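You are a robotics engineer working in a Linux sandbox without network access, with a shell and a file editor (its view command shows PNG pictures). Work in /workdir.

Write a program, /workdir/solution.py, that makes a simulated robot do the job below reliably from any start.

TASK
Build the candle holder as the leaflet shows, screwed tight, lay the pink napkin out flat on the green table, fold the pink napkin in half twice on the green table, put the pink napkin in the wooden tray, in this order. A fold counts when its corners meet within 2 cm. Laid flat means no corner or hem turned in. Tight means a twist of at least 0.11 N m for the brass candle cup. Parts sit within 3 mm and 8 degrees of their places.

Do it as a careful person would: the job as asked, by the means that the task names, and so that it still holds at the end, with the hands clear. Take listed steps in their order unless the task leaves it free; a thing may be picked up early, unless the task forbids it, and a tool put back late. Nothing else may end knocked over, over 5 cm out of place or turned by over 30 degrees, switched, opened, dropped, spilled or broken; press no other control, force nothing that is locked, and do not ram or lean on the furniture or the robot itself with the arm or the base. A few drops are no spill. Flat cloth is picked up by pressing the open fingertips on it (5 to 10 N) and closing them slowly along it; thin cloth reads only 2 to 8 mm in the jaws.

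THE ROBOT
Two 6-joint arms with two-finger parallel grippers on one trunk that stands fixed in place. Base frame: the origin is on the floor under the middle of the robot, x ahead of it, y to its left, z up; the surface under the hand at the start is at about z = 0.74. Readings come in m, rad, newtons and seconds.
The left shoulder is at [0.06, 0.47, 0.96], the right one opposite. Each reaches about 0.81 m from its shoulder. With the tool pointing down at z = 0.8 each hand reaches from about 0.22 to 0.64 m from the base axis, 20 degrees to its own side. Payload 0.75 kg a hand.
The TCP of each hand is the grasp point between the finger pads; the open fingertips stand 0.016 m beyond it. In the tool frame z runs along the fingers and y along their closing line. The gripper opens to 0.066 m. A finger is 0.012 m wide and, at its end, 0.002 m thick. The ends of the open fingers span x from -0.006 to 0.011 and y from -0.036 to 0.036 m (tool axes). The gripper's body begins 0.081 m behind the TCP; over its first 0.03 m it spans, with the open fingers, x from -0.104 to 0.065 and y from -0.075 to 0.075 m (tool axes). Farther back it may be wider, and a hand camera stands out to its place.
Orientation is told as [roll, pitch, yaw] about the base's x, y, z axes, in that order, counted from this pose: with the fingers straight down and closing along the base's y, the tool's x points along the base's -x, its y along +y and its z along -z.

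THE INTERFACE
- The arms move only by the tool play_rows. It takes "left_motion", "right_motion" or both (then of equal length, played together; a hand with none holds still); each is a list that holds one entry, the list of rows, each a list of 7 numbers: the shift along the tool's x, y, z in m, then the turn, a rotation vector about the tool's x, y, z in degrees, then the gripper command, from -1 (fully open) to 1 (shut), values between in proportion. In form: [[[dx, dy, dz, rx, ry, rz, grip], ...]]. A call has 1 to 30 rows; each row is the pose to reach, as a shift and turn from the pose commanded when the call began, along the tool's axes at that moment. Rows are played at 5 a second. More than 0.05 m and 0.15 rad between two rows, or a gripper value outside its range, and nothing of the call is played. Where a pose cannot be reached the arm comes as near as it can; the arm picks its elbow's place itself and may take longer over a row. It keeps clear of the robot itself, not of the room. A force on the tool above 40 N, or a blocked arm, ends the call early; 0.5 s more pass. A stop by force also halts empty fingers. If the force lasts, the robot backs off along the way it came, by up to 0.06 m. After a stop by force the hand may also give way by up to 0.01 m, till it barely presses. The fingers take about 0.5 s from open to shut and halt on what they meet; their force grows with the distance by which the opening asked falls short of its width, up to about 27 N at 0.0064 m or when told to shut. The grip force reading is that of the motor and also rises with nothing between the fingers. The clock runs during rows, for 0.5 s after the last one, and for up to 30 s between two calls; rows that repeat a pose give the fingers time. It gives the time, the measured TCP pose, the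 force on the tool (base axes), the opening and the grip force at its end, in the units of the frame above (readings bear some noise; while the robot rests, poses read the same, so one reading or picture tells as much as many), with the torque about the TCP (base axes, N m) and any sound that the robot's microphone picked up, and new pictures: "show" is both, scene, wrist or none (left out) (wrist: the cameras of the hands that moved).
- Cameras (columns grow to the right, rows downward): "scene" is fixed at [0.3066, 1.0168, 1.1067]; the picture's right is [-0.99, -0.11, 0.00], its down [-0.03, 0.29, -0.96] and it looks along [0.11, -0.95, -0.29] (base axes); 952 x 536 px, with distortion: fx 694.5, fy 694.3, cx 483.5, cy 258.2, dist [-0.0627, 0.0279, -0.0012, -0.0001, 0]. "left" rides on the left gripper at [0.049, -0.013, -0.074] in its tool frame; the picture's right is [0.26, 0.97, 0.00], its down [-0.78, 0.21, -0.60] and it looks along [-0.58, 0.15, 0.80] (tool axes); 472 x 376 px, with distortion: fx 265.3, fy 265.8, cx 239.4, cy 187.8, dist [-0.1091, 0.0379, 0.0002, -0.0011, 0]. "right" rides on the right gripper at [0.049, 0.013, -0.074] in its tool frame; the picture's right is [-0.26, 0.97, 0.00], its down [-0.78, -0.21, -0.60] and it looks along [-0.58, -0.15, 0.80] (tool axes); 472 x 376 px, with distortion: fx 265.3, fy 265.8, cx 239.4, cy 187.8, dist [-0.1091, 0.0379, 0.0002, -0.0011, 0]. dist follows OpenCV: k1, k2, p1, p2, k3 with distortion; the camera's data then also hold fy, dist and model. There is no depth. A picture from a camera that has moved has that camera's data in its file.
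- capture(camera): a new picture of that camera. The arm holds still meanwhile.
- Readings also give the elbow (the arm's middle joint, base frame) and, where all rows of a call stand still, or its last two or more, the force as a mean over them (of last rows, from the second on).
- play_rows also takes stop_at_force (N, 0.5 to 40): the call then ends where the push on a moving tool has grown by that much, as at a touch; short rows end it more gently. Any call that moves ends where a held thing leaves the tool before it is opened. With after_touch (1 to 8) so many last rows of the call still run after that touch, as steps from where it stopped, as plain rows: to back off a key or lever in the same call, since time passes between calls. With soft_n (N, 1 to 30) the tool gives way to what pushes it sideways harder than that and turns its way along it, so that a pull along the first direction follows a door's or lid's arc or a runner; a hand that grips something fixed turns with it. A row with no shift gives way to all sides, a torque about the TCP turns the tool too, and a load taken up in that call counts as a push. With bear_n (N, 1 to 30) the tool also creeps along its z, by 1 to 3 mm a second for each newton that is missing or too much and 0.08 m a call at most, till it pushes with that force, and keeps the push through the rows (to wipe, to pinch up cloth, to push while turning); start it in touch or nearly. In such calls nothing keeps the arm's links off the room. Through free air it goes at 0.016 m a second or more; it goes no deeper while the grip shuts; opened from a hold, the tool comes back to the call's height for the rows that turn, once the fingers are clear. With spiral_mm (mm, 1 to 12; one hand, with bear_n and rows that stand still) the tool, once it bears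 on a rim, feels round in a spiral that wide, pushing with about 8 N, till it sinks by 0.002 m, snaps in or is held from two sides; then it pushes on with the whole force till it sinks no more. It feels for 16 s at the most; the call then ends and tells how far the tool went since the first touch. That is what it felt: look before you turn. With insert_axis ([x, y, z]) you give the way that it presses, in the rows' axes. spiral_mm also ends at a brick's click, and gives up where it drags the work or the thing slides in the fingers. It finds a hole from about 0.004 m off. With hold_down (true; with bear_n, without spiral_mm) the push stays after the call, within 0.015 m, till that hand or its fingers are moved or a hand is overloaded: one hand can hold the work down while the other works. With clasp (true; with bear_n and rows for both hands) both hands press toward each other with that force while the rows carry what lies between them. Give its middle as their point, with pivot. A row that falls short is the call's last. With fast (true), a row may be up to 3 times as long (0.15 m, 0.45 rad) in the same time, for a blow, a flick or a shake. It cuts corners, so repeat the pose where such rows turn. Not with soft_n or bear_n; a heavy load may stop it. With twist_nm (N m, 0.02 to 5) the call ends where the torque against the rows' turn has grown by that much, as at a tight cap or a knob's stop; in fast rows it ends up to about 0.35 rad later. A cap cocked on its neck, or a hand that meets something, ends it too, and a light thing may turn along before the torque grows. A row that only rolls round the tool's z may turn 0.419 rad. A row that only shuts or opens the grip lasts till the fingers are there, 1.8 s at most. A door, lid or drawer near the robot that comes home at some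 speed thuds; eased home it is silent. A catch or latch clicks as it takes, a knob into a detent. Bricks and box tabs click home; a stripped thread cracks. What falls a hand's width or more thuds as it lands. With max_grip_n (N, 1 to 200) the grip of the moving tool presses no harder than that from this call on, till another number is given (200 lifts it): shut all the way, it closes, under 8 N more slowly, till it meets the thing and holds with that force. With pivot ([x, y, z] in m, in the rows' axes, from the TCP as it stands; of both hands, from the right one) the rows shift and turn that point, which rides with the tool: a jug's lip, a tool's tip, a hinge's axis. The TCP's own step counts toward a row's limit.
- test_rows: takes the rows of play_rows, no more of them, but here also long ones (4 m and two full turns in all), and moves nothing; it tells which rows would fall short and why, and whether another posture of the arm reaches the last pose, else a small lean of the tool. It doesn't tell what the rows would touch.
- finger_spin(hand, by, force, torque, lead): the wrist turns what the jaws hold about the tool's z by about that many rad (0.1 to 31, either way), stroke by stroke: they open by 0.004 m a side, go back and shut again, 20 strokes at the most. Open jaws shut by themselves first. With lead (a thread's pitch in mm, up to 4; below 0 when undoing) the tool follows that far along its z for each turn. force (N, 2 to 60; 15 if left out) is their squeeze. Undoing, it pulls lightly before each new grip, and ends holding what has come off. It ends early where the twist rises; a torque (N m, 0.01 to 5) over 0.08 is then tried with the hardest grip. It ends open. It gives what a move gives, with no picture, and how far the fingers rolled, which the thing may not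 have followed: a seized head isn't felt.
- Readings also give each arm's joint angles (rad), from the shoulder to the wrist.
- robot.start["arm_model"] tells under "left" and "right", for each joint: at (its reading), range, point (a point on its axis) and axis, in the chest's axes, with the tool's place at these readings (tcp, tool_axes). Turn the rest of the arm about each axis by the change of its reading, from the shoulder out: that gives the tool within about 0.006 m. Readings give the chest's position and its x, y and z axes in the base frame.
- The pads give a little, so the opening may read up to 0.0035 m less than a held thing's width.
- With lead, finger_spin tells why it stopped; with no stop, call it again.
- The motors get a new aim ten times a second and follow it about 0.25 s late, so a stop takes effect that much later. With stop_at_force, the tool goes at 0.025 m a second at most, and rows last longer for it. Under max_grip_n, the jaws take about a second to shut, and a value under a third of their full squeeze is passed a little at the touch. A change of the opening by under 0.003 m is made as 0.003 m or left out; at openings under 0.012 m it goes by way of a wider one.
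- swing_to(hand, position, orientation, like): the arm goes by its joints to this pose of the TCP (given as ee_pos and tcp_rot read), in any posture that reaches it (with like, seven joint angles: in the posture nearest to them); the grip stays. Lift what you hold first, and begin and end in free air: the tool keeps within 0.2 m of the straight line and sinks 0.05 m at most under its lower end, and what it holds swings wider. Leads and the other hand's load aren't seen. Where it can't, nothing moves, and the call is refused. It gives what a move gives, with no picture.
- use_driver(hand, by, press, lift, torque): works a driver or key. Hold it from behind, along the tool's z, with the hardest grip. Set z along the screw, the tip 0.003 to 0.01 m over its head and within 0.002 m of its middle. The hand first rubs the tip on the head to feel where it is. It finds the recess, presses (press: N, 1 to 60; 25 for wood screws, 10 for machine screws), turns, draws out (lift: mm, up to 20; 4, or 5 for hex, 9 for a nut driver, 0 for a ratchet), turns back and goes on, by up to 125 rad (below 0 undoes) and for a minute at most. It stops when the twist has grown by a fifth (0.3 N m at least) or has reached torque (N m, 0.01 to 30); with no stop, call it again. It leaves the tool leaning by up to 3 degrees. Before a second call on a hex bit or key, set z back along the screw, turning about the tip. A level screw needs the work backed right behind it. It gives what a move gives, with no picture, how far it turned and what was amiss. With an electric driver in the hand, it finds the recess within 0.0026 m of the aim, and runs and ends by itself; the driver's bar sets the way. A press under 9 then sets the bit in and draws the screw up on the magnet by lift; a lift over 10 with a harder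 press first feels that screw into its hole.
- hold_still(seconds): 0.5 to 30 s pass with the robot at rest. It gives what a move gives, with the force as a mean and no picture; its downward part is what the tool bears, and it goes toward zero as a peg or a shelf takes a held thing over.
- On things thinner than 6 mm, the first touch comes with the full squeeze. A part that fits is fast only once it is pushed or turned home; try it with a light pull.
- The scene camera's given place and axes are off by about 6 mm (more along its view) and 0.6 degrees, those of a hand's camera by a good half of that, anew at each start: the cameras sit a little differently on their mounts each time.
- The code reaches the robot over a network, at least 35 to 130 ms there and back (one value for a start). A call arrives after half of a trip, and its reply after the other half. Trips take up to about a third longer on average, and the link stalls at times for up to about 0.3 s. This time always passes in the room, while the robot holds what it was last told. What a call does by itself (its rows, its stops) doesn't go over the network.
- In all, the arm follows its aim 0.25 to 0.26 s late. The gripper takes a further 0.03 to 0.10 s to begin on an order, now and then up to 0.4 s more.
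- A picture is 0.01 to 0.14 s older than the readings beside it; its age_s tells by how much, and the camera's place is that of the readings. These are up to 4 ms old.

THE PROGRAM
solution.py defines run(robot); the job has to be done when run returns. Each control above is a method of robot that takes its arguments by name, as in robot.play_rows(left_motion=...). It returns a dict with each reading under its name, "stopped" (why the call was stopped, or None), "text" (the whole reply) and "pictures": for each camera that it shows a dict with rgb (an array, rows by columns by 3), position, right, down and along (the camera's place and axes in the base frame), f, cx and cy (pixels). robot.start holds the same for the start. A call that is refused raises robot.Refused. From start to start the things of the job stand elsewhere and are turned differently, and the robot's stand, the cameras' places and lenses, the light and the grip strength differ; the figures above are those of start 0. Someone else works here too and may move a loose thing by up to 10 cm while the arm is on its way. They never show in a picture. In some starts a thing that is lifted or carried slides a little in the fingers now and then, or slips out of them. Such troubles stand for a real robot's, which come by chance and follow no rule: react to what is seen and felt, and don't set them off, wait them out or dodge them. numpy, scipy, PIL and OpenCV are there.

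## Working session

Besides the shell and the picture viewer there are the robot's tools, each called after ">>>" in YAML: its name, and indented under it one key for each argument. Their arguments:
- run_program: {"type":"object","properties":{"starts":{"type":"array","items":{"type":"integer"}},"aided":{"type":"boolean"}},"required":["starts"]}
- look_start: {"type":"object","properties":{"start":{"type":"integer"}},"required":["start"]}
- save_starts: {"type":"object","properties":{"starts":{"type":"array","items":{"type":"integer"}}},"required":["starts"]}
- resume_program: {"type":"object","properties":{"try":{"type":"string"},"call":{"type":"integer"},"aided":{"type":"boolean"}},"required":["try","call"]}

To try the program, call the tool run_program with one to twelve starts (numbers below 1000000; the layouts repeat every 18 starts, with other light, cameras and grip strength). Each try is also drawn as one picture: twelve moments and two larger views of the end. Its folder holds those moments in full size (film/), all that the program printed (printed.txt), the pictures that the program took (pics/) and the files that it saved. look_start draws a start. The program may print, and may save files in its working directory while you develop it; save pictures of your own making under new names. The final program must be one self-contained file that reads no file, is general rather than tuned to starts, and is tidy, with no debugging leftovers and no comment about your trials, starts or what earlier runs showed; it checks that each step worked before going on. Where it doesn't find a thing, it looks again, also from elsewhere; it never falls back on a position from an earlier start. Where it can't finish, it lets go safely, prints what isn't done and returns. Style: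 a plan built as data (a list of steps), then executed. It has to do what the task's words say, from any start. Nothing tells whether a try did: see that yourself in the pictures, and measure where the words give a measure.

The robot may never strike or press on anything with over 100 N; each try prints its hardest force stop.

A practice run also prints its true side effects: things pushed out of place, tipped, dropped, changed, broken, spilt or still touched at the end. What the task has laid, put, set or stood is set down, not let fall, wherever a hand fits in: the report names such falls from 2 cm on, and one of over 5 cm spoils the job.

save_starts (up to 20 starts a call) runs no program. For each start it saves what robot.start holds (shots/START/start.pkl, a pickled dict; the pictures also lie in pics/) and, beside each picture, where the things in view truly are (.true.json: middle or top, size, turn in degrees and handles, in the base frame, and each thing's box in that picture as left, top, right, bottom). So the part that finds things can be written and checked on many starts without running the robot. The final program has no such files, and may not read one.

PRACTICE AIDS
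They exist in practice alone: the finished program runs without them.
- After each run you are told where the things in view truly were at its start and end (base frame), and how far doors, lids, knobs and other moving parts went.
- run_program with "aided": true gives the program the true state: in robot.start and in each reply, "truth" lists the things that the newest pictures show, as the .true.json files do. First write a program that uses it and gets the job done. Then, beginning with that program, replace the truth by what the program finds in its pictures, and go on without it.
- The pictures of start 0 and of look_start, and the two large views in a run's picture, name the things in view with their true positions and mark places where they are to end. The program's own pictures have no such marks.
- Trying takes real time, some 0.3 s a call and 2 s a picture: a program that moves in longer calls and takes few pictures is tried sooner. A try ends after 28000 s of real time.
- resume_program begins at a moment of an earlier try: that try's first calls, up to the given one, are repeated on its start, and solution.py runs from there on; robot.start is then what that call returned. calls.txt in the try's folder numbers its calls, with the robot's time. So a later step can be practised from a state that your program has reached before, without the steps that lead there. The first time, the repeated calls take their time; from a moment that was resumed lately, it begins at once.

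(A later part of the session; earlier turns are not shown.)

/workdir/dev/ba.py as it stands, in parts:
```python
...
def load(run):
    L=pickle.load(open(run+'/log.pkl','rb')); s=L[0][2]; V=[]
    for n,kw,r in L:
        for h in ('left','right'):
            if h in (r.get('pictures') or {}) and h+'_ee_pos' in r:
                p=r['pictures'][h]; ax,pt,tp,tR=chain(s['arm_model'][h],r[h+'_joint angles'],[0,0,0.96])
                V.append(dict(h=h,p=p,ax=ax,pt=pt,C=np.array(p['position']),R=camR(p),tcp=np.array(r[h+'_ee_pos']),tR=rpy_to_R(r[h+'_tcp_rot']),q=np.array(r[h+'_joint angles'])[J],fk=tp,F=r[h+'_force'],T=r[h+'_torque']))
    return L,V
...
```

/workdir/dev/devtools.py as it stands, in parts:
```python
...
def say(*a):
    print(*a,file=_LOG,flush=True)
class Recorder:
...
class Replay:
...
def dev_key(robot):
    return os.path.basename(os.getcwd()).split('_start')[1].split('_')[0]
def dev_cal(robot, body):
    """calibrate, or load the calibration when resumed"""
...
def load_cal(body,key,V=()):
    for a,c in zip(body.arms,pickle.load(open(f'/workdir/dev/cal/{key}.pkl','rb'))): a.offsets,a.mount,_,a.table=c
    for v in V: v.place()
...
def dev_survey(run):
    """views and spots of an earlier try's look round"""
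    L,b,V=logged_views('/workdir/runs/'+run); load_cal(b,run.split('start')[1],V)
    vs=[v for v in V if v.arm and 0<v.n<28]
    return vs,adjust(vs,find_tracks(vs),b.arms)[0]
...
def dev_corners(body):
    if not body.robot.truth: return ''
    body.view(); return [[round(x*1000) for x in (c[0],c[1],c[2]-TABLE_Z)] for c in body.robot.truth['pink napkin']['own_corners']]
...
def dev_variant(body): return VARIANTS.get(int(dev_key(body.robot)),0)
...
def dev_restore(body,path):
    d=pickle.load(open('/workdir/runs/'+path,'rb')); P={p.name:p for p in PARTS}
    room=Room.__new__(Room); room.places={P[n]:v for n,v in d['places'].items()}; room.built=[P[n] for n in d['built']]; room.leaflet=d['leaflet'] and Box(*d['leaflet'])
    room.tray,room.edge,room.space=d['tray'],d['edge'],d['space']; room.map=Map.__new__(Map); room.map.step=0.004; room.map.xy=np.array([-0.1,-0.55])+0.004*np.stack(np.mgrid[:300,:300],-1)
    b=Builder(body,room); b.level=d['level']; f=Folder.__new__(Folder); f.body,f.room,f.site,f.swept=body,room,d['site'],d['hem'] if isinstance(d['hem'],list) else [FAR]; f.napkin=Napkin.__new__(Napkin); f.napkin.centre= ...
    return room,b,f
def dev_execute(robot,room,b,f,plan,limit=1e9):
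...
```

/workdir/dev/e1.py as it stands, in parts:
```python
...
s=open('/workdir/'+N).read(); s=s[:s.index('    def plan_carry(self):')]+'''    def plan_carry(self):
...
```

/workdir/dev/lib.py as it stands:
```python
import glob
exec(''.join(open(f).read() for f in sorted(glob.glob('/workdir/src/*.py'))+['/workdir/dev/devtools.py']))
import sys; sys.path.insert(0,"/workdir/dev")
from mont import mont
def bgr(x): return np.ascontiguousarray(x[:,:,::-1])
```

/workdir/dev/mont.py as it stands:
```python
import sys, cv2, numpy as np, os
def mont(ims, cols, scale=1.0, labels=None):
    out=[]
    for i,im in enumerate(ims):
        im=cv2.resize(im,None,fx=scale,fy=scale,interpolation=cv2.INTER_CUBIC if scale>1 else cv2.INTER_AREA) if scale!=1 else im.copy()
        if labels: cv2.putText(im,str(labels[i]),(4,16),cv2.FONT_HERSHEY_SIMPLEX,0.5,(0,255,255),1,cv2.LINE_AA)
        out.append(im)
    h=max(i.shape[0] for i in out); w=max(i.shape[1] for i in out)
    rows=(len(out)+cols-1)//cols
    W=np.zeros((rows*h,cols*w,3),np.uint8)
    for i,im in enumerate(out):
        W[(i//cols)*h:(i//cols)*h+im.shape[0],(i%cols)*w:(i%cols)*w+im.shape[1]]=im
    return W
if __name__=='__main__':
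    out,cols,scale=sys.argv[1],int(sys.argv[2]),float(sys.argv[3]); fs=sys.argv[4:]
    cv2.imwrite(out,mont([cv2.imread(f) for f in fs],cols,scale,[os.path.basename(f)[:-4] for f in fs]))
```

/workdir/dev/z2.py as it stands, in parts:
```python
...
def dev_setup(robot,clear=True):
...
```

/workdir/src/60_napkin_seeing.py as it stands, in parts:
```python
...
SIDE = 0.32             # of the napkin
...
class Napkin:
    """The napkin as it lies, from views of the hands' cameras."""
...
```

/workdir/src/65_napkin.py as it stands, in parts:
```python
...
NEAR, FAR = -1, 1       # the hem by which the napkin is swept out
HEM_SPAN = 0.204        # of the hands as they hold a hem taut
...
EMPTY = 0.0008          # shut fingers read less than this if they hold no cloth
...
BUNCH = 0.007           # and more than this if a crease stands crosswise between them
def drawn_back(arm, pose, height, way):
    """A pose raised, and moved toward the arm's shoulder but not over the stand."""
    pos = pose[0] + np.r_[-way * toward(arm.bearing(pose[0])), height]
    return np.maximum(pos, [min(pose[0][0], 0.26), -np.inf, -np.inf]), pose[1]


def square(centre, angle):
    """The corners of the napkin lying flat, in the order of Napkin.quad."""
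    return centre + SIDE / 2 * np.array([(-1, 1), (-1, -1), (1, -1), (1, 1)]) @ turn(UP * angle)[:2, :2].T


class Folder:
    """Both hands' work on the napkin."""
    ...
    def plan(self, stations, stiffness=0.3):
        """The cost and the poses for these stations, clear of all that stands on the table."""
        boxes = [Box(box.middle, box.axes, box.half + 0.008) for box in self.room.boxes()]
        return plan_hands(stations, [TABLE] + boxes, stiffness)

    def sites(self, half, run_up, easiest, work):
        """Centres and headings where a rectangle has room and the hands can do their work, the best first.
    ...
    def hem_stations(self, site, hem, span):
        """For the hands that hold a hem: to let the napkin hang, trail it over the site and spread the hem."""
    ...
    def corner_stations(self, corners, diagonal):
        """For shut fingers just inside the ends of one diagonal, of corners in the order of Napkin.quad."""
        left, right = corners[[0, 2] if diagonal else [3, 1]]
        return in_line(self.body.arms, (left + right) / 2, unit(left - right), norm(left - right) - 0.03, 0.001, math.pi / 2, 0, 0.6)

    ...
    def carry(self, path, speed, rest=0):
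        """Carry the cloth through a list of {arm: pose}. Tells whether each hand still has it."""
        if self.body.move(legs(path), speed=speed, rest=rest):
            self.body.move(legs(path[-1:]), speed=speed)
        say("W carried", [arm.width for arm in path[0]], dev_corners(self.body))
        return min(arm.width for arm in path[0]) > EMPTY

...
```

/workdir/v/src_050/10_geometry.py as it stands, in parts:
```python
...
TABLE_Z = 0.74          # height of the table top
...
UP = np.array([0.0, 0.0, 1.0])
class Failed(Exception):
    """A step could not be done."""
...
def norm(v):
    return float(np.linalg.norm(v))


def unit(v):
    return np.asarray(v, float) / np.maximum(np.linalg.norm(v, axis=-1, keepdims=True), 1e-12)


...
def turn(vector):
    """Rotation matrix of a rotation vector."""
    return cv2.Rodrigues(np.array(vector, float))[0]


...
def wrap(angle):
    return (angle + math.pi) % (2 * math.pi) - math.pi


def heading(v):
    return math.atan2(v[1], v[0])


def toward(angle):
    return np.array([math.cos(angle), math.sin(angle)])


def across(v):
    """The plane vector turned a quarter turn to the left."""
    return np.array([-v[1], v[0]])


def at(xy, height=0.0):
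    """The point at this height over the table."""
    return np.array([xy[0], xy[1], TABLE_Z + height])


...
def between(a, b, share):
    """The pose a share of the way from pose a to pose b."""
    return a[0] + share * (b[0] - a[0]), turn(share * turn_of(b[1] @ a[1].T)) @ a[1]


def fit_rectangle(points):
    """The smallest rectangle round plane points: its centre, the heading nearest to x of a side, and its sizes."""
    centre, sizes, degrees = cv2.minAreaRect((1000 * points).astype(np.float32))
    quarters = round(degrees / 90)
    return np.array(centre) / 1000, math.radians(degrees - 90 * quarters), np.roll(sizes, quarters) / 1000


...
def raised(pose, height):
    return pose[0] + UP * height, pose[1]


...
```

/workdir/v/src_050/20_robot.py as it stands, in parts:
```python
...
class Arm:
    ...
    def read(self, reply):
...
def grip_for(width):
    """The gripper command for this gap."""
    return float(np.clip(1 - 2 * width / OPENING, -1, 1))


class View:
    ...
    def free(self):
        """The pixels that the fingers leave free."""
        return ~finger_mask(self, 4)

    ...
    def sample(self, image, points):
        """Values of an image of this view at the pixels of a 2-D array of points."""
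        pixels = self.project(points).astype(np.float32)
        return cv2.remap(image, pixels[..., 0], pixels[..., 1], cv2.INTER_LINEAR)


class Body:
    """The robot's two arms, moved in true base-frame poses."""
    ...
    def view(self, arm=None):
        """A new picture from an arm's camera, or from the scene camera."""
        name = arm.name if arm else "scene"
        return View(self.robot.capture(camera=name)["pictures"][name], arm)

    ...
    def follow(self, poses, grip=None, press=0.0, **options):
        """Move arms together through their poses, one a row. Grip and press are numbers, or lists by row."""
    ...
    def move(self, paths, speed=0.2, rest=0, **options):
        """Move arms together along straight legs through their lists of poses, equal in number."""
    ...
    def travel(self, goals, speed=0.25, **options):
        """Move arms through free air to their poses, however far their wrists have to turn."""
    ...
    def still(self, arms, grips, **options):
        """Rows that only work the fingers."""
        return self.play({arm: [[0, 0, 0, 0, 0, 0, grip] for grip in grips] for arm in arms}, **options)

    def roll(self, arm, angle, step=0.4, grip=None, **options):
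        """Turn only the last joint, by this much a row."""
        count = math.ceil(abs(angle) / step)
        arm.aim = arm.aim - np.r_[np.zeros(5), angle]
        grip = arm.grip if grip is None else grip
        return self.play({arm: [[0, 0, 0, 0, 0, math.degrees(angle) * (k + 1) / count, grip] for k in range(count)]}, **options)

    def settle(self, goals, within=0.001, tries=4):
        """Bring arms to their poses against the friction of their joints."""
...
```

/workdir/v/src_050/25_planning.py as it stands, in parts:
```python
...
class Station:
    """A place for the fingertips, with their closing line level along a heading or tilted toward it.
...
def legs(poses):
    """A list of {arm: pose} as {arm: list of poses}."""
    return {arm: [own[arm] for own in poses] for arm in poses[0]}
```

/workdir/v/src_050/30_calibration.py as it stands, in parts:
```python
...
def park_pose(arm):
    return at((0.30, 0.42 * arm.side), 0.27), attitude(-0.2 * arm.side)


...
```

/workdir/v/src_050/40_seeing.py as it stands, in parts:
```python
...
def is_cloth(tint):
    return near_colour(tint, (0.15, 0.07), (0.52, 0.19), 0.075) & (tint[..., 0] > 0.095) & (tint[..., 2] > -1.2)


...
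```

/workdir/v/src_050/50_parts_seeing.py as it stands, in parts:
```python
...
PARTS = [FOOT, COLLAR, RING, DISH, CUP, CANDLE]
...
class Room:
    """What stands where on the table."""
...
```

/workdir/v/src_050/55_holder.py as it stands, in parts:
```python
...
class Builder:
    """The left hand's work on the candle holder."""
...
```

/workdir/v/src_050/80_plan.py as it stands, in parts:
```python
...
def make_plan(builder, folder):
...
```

```bash
cd /workdir && cat > dev/z11.py <<'EOF'
KEYS=[4,22,40,58,76,94,112,130,11,29,47,1]
#        lip1, back, seq, beta2, lip2
KINDS=[(0.041,0,'B',0,0.041),(0.041,-0.4,'B',1.57,0.041),(0.03,0,'A',0,0.041),(0.041,-0.4,'A',0,0.041),(0.03,-0.4,'B',0,0.03),(0.041,0,'B',0.78,0.036)]
VARIANTS=dict(zip(KEYS,[0,1,2,3,4,5,0,1,2,3,4,0]))
def corner_near(view,corner,first,second):
    steps=np.arange(-0.03,0.0601,0.001)
    places=corner+steps[:,None,None]*first+steps[:,None]*second
    points=np.dstack([places,np.full(places.shape[:2],TABLE_Z+0.002)])
    tint=view.sample(view.tint,points); free=view.sample(view.free.astype(np.float32),points)>0.99
    votes=free*(2.0*is_cloth(tint)-1)
    total=votes[::-1,::-1].cumsum(0).cumsum(1)[::-1,::-1][15:46,15:46]-2e4*np.add.outer(steps[15:46]**2,steps[15:46]**2)
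    i,j=np.unravel_index(total.argmax(),total.shape)
    return (steps[15+i]-0.0005)*first+(steps[15+j]-0.0005)*second
class Leaf:
    def __init__(s,corner,first,second,goal,beta,lip,back=0,miss=(0,0),up=0):
        s.corner,s.first,s.second,s.goal,s.lip,s.beta=corner,first,second,goal,lip,beta; s.gap=lip+0.006
        s.way=way=unit(goal+miss-corner); entry=0.011*(1-beta/(math.pi/4))
        s.dir=d=math.cos(beta)*first+math.sin(beta)*second
        p=corner+max(entry,0)*second+max(-entry,0)*first+lip*d; q=p+2*(((corner+goal+miss)/2-p)@way)*way
        c0=heading(d); c1=c0+2*wrap(heading(way)-c0); H=norm(q-p)/2
        s.stations=[Station(at(p-s.gap/2*d,0.001),c0),Station(at(p-0.001*d,0.001),c0)]
        for sh in (0.15,0.32,0.5,0.68,0.85,1):
            s.stations.append(Station(at(p+sh*(q-p),max(0.006+up,H*min(0.94,1-abs(2*sh-1)))),c0+(c1-c0)*sh,back*sh,min(1.2,0.45+sh)))
        s.stations.append(Station(at(q+0.018*toward(c1),0.008+up),c1,back,1.2))
        s.mirror=lambda e:e-2*(e@way)*way
def dev_turn(self,leaves,layers=1,look_goal=True):
    body=self.body; arms=list(leaves); n=9
    poses=self.plan([{a:leaves[a].stations[k] for a in arms} for k in range(n)],3)[1]
    if not poses: raise Failed('no plan')
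    say('W turn',[(a.name,round(l.beta,2),l.lip,l.corner.round(3).tolist(),l.goal.round(3).tolist(),[round(math.acos(-p[a][1][2,2]),1) for p in poses],round(float(poses[-2][a][1][:2,2]@l.way),2)) for a,l in leaves.items()])
    gap=leaves[arms[0]].gap; end={a:np.zeros(2) for a in arms}
    if look_goal:
        body.travel({a:drawn_back(a,poses[-1][a],0.14,0.05) if a in arms else park_pose(a) for a in body.arms},grip=-1,max_grip_n=200)
        body.move({a:[raised(poses[-1][a],0.05)] for a in arms})
        end={a:corner_near(body.view(a),l.goal,l.mirror(l.first),l.mirror(l.second)) for a,l in leaves.items()}
        body.move({a:[drawn_back(a,poses[-1][a],0.14,0.05)] for a in arms})
    for attempt in range(4):
        if attempt==0:
            body.travel({a:drawn_back(a,poses[0][a],0.14,0.05) if a in arms else park_pose(a) for a in body.arms},grip=grip_for(gap),max_grip_n=200)
        body.move({a:[raised(poses[0][a],0.045)] for a in arms},grip=grip_for(gap))
        begin={a:corner_near(body.view(a),l.corner,l.first,l.second) for a,l in leaves.items()}
        say('W fine',[((1000*begin[a]).round().tolist(),(1000*end[a]).round().tolist()) for a in arms],dev_corners(body))
        P=[{a:(p[a][0]+np.r_[begin[a]+sh*(end[a]-begin[a]),0],p[a][1]) for a in arms} for p,sh in zip(poses,(0,0,0.15,0.32,0.5,0.68,0.85,1,1))]
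        body.move({a:[raised(P[0][a],0.008)] for a in arms},speed=0.06); body.settle({a:raised(P[0][a],0.008) for a in arms},0.002,2)
        body.follow({a:[raised(P[0][a],0.003)]+[P[0][a]]*3 for a in arms},press=[0,0,3,6])
        say('W e',[(1000*(a.pos-P[0][a][0])[:2]@np.c_[l.dir,across(l.dir)]).round(1) for a,l in leaves.items()])
        dev_scoop(self,P[0],P[1],gap)
        body.move(legs([P[2]]),speed=0.06); t=dev_corners(body)
        if layers==2: body.view(arms[0])
        up=sum(c[2]>12 for c in t) if t else layers*len(arms)
        say('W lifted',[a.width for a in arms],up,t)
        if min(a.width for a in arms)>EMPTY and (layers==1 or up>=2): break
        back={a:(P[1][a][0]+np.r_[0.004*leaves[a].dir,0.003],P[1][a][1]) for a in arms}
        body.move(legs([back]),speed=0.06)
        body.follow({a:[between(back[a],raised(P[0][a],0.004),k/5) for k in range(1,6)] for a in arms},grip=[grip_for(w) for w in np.linspace(0.014,gap,5)],max_grip_n=200)
    else: raise Failed('no grip')
    self.carry(P[3:5],0.1); self.carry(P[5:8],0.1); body.settle(P[7],0.002,2)
    say('W at',[(1000*(a.pos-P[7][a][0])).round() for a in arms]); body.view(arms[0])
    body.follow({a:[between(P[7][a],P[8][a],k/4) for k in range(1,5)] for a in arms},grip=[grip_for(w) for w in (0.014,0.026,0.038,0.05)],max_grip_n=200)
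    body.move({a:[raised(a.pose,0.045)] for a in arms},speed=0.08)
    for a in arms: body.view(a)
    say('W let',dev_corners(body))
    body.move({a:[drawn_back(a,a.pose,0.11,0.05)] for a in arms})
def dev_scoop(self,start,end,gap,press=6):
    body=self.body; wide=gap
    for _ in range(5):
        widths=np.linspace(wide,0.012,math.ceil((wide-0.012)/0.0041)+1)[1:]
        stopped=body.follow({a:[between(start[a],end[a],(gap-w)/(gap-0.002)) for w in widths] for a in start},grip=[grip_for(w) for w in widths],press=press,max_grip_n=200)
        wide=max(a.width for a in start)
        if not stopped or wide<0.016: break
        say('W regather',wide)
    w0=[a.width for a in start]
    body.follow({a:[end[a]]*4 for a in start},grip=1,press=[press,press,press/2,press/4],max_grip_n=10)
    body.follow({a:[end[a],raised(end[a],0.002),raised(end[a],0.004)] for a in start},grip=1,press=[1,0,0])
    w1=[a.width for a in start]
    body.still(start,[1,1],max_grip_n=200 if max(w1)<BUNCH else 10)
    say('W scoop',w0,w1,[a.width for a in start])
def feasible(self,arm,options):
    return next((l for l in options if self.plan([{arm:s} for s in l.stations],3)[1]),None)
def fold_once(self):
    L,R=self.body.arms; lip,back=KINDS[dev_variant(self.body)][:2]
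    nl,nr,fr,fl=self.napkin.quad; u=unit(fl+fr-nl-nr); v=across(u)
    leaves={a:feasible(self,a,(Leaf(c,-u,-a.side*v,g,b,lip,back,0.003*u) for b in (0,0.25,0.5,0.78))) for a,c,g in ((L,fl,nl),(R,fr,nr))}
    if not all(leaves.values()): raise Failed('fold 1 out of reach')
    dev_turn(self,leaves); self.look()
def fold_again(self):
    L,R=self.body.arms; _,back,seq,beta,lip=KINDS[dev_variant(self.body)]
    nl,nr,fr,fl=self.napkin.quad; v=unit(nl-nr); u=-across(v)
    if seq=='B': leaf=feasible(self,R,(Leaf(nr,v,u,nl,b,lip) for b in (beta,0,0.4,0.78)))
    else: leaf=feasible(self,R,(Leaf(fr,v,-u,fl,b,lip,0,-s*v,s/2) for s in (0,0.02,0.04,0.06,0.09) for b in (0,0.3,0.6)))
    if not leaf: raise Failed('fold 2 out of reach')
    dev_turn(self,{R:leaf},2 if seq=='B' else 1,seq=='B'); n=self.look()
    goal,e=(fl,u) if seq=='B' else (nl,-u)
    corner=n.rim[(n.rim@(v+e)).argmin()]
    leaf=feasible(self,L,(Leaf(corner,v,e,goal,b,0.036,back) for b in (0.78,0.4,1.2,0,1.57)))
    if not leaf: raise Failed('fold 2b out of reach')
    dev_turn(self,{L:leaf}); self.look()
def choose_site(self):
    def work(site):
        nl,nr,fr,fl=square(*site); u=toward(site[1]); v=across(u); L,R=self.body.arms
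        return ([self.hem_stations(site,hem,HEM_SPAN) for hem in (NEAR,FAR)]+[[self.corner_stations(square(*site),d)] for d in (0,1)]
                +[[{a:s} for s in Leaf(c,-u,-a.side*v,g,0.5,0.041).stations] for a,c,g in ((L,fl,nl),(R,fr,nr))])
    self.site=next(self.sites((SIDE/2,SIDE/2),0.05,[(0.412,0,0)],work),None); say('W site',self.site)
Folder.fold_once=fold_once; Folder.fold_again=fold_again; Folder.choose_site=choose_site
def run(robot):
    robot,body,room,b,f=dev_setup(robot)
    f.swept=[FAR,FAR]
    dev_execute(robot,room,b,f,make_plan(b,f)[9:13],1000)
EOF
cat > dev/z0c.py <<'EOF'
def run(robot):
    robot=Recorder(robot); body=Body(robot); dev_cal(robot,body)
    views,spots=dev_survey(os.environ['RUN']); room=Room(views,spots); f=Folder(body,room,views); b=Builder(body,room)
    body.move({arm:[park_pose(arm)] for arm in body.arms})
    room.built=list(PARTS); room.places={p:np.array([0.4,room.tray[0][1]+0.72]) for p in PARTS}
    f.choose_site(); f.look(); robot.limit=1e9
    def shape(c,a,hx,hy):
        n=Napkin.__new__(Napkin); n.quad=c+np.array([(-1,1),(-1,-1),(1,-1),(1,1)])*(hx,hy)@turn(UP*a)[:2,:2].T; n.area=4*hx*hy; n.middle,n.angle,n.sizes=fit_rectangle(n.quad); n.centre=c
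        n.rim=np.concatenate([np.linspace(p,q,int(norm(p-q)*1000),endpoint=False) for p,q in zip(n.quad,np.roll(n.quad,-1,0))]); f.napkin=n; return n
    look=f.look; c,a=f.site; u=toward(a); v=across(u); global dev_corners; dev_corners=lambda b:''
    for k in range(6):
        VARIANTS[int(dev_key(robot))]=k; shape(c,a,0.16,0.16)
        S=iter([(c-0.08*u,a,0.08,0.16),(c-0.08*u+0.08*v,a,0.08,0.08),(c-0.08*u+0.08*v,a,0.08,0.08)])
        f.look=lambda c=None:(look(),shape(*next(S)))[1]
        f.fold_once(); f.fold_again()
EOF
cat dev/mk.sh; dev/mk.sh z2.py z11.py z0c.py; time (RUN=038_start11 python3 dev/fake.py 038_start11 2,3,5,6,8,9,17,19,21,22 2>&1 | grep -E '!!!|Error|^W (turn|site|SHORT)|File|Failed' | cut -c1-250)
```

```text
#!/bin/bash
cd /workdir; cat src/*.py dev/devtools.py $(for f in "$@"; do echo dev/$f; done) > solution.py; python3 -m py_compile solution.py && date
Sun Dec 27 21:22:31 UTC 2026
W site (array([0.412, 0.   ]), 0.0)
W turn [('left', 0, 0.041, [0.572, 0.16], [0.252, 0.16], [0.1, 0.0, 0.0, 0.0, 0.0, 0.0, 0.0, 0.0, 0.0], -0.0), ('right', 0, 0.041, [0.572, -0.16], [0.252, -0.16], [0.1, 0.0, 0.0, 0.0, 0.0, 0.0, 0.0, 0.0, 0.0], -0.0)]
W turn [('right', 0, 0.041, [0.252, -0.16], [0.252, 0.16], [0.0, 0.0, 0.0, 0.0, 0.0, 0.0, 0.1, 0.2, 0.3], 0.15)]
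W turn [('left', 0.78, 0.036, [0.252, 0.0], [0.412, 0.16], [0.2, 0.1, 0.0, 0.0, 0.0, 0.0, 0.0, 0.0, 0.0], -0.0)]
W turn [('left', 0, 0.041, [0.572, 0.16], [0.252, 0.16], [0.1, 0.0, 0.1, 0.1, 0.2, 0.3, 0.3, 0.3, 0.1], -0.25), ('right', 0, 0.041, [0.572, -0.16], [0.252, -0.16], [0.1, 0.0, 0.1, 0.1, 0.2, 0.3, 0.3, 0.3, 0.1], -0.25)]
W turn [('right', 1.57, 0.041, [0.252, -0.16], [0.252, 0.16], [0.0, 0.0, 0.0, 0.0, 0.0, 0.1, 0.2, 0.4, 0.3], 0.3)]
W turn [('left', 0.78, 0.036, [0.252, 0.0], [0.412, 0.16], [0.2, 0.1, 0.1, 0.1, 0.2, 0.3, 0.3, 0.4, 0.4], -0.39)]
W turn [('left', 0, 0.03, [0.572, 0.16], [0.252, 0.16], [0.1, 0.0, 0.0, 0.0, 0.0, 0.0, 0.0, 0.0, 0.0], -0.0), ('right', 0, 0.03, [0.572, -0.16], [0.252, -0.16], [0.1, 0.0, 0.0, 0.0, 0.0, 0.0, 0.0, 0.0, 0.0], -0.0)]
W turn [('right', 0, 0.041, [0.412, -0.16], [0.412, 0.16], [0.0, 0.0, 0.0, 0.0, 0.1, 0.2, 0.3, 0.5, 0.6], 0.43)]
W turn [('left', 0.78, 0.036, [0.412, 0.0], [0.252, 0.16], [0.0, 0.0, 0.0, 0.0, 0.0, 0.0, 0.0, 0.1, 0.1], 0.15)]
W turn [('left', 0, 0.041, [0.572, 0.16], [0.252, 0.16], [0.1, 0.0, 0.1, 0.1, 0.2, 0.3, 0.3, 0.3, 0.1], -0.25), ('right', 0, 0.041, [0.572, -0.16], [0.252, -0.16], [0.1, 0.0, 0.1, 0.1, 0.2, 0.3, 0.3, 0.3, 0.1], -0.25)]
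W turn [('right', 0, 0.041, [0.412, -0.16], [0.412, 0.16], [0.0, 0.0, 0.0, 0.0, 0.1, 0.2, 0.3, 0.5, 0.6], 0.43)]
W turn [('left', 0.78, 0.036, [0.412, 0.0], [0.252, 0.16], [0.0, 0.0, 0.1, 0.1, 0.2, 0.3, 0.2, 0.2, 0.2], -0.1)]
W turn [('left', 0, 0.03, [0.572, 0.16], [0.252, 0.16], [0.1, 0.0, 0.1, 0.1, 0.2, 0.3, 0.3, 0.3, 0.1], -0.25), ('right', 0, 0.03, [0.572, -0.16], [0.252, -0.16], [0.1, 0.0, 0.1, 0.1, 0.2, 0.3, 0.3, 0.3, 0.1], -0.25)]
W turn [('right', 0, 0.03, [0.252, -0.16], [0.252, 0.16], [0.0, 0.0, 0.0, 0.0, 0.0, 0.0, 0.1, 0.3, 0.3], 0.3)]
W turn [('left', 0.78, 0.036, [0.252, 0.0], [0.412, 0.16], [0.2, 0.1, 0.1, 0.1, 0.2, 0.3, 0.3, 0.4, 0.4], -0.39)]
W turn [('left', 0, 0.041, [0.572, 0.16], [0.252, 0.16], [0.1, 0.0, 0.0, 0.0, 0.0, 0.0, 0.0, 0.0, 0.0], -0.0), ('right', 0, 0.041, [0.572, -0.16], [0.252, -0.16], [0.1, 0.0, 0.0, 0.0, 0.0, 0.0, 0.0, 0.0, 0.0], -0.0)]
W turn [('right', 0.78, 0.036, [0.252, -0.16], [0.252, 0.16], [0.2, 0.1, 0.1, 0.0, 0.0, 0.0, 0.2, 0.4, 0.4], 0.35)]
W turn [('left', 0.78, 0.036, [0.252, 0.0], [0.412, 0.16], [0.2, 0.1, 0.0, 0.0, 0.0, 0.0, 0.0, 0.0, 0.0], -0.0)]
real	0m56.464s
user	0m57.692s
sys	0m3.284s
```

```bash
cd /workdir && cat > dev/k4.py <<'EOF'
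exec(open('/workdir/dev/lib.py').read())
exec(open('/workdir/dev/z11.py').read())
for key in ('4','11','1'):
    d=f'runs/052_start{key}'
    with open(f'{d}/log.pkl','rb') as fh: st=pickle.load(fh)[2]
    body=Body(Replay(st)); load_cal(body,key); room,b,f=dev_restore(body,sorted(glob.glob(d+'/state*.pkl'))[-1][5:]); print(f.site); f.choose_site()
EOF
python3 dev/k4.py; dev/mk.sh z2.py z11.py
```

```text
(array([0.412, 0.064]), 0.0)
W site (array([0.412, 0.064]), 0.0)
(array([0.412, 0.   ]), 0.0)
W site (array([0.412, 0.   ]), 0.0)
(array([0.462, 0.   ]), 0.0)
W site (array([0.462, 0.   ]), 0.0)
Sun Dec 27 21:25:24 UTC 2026
```

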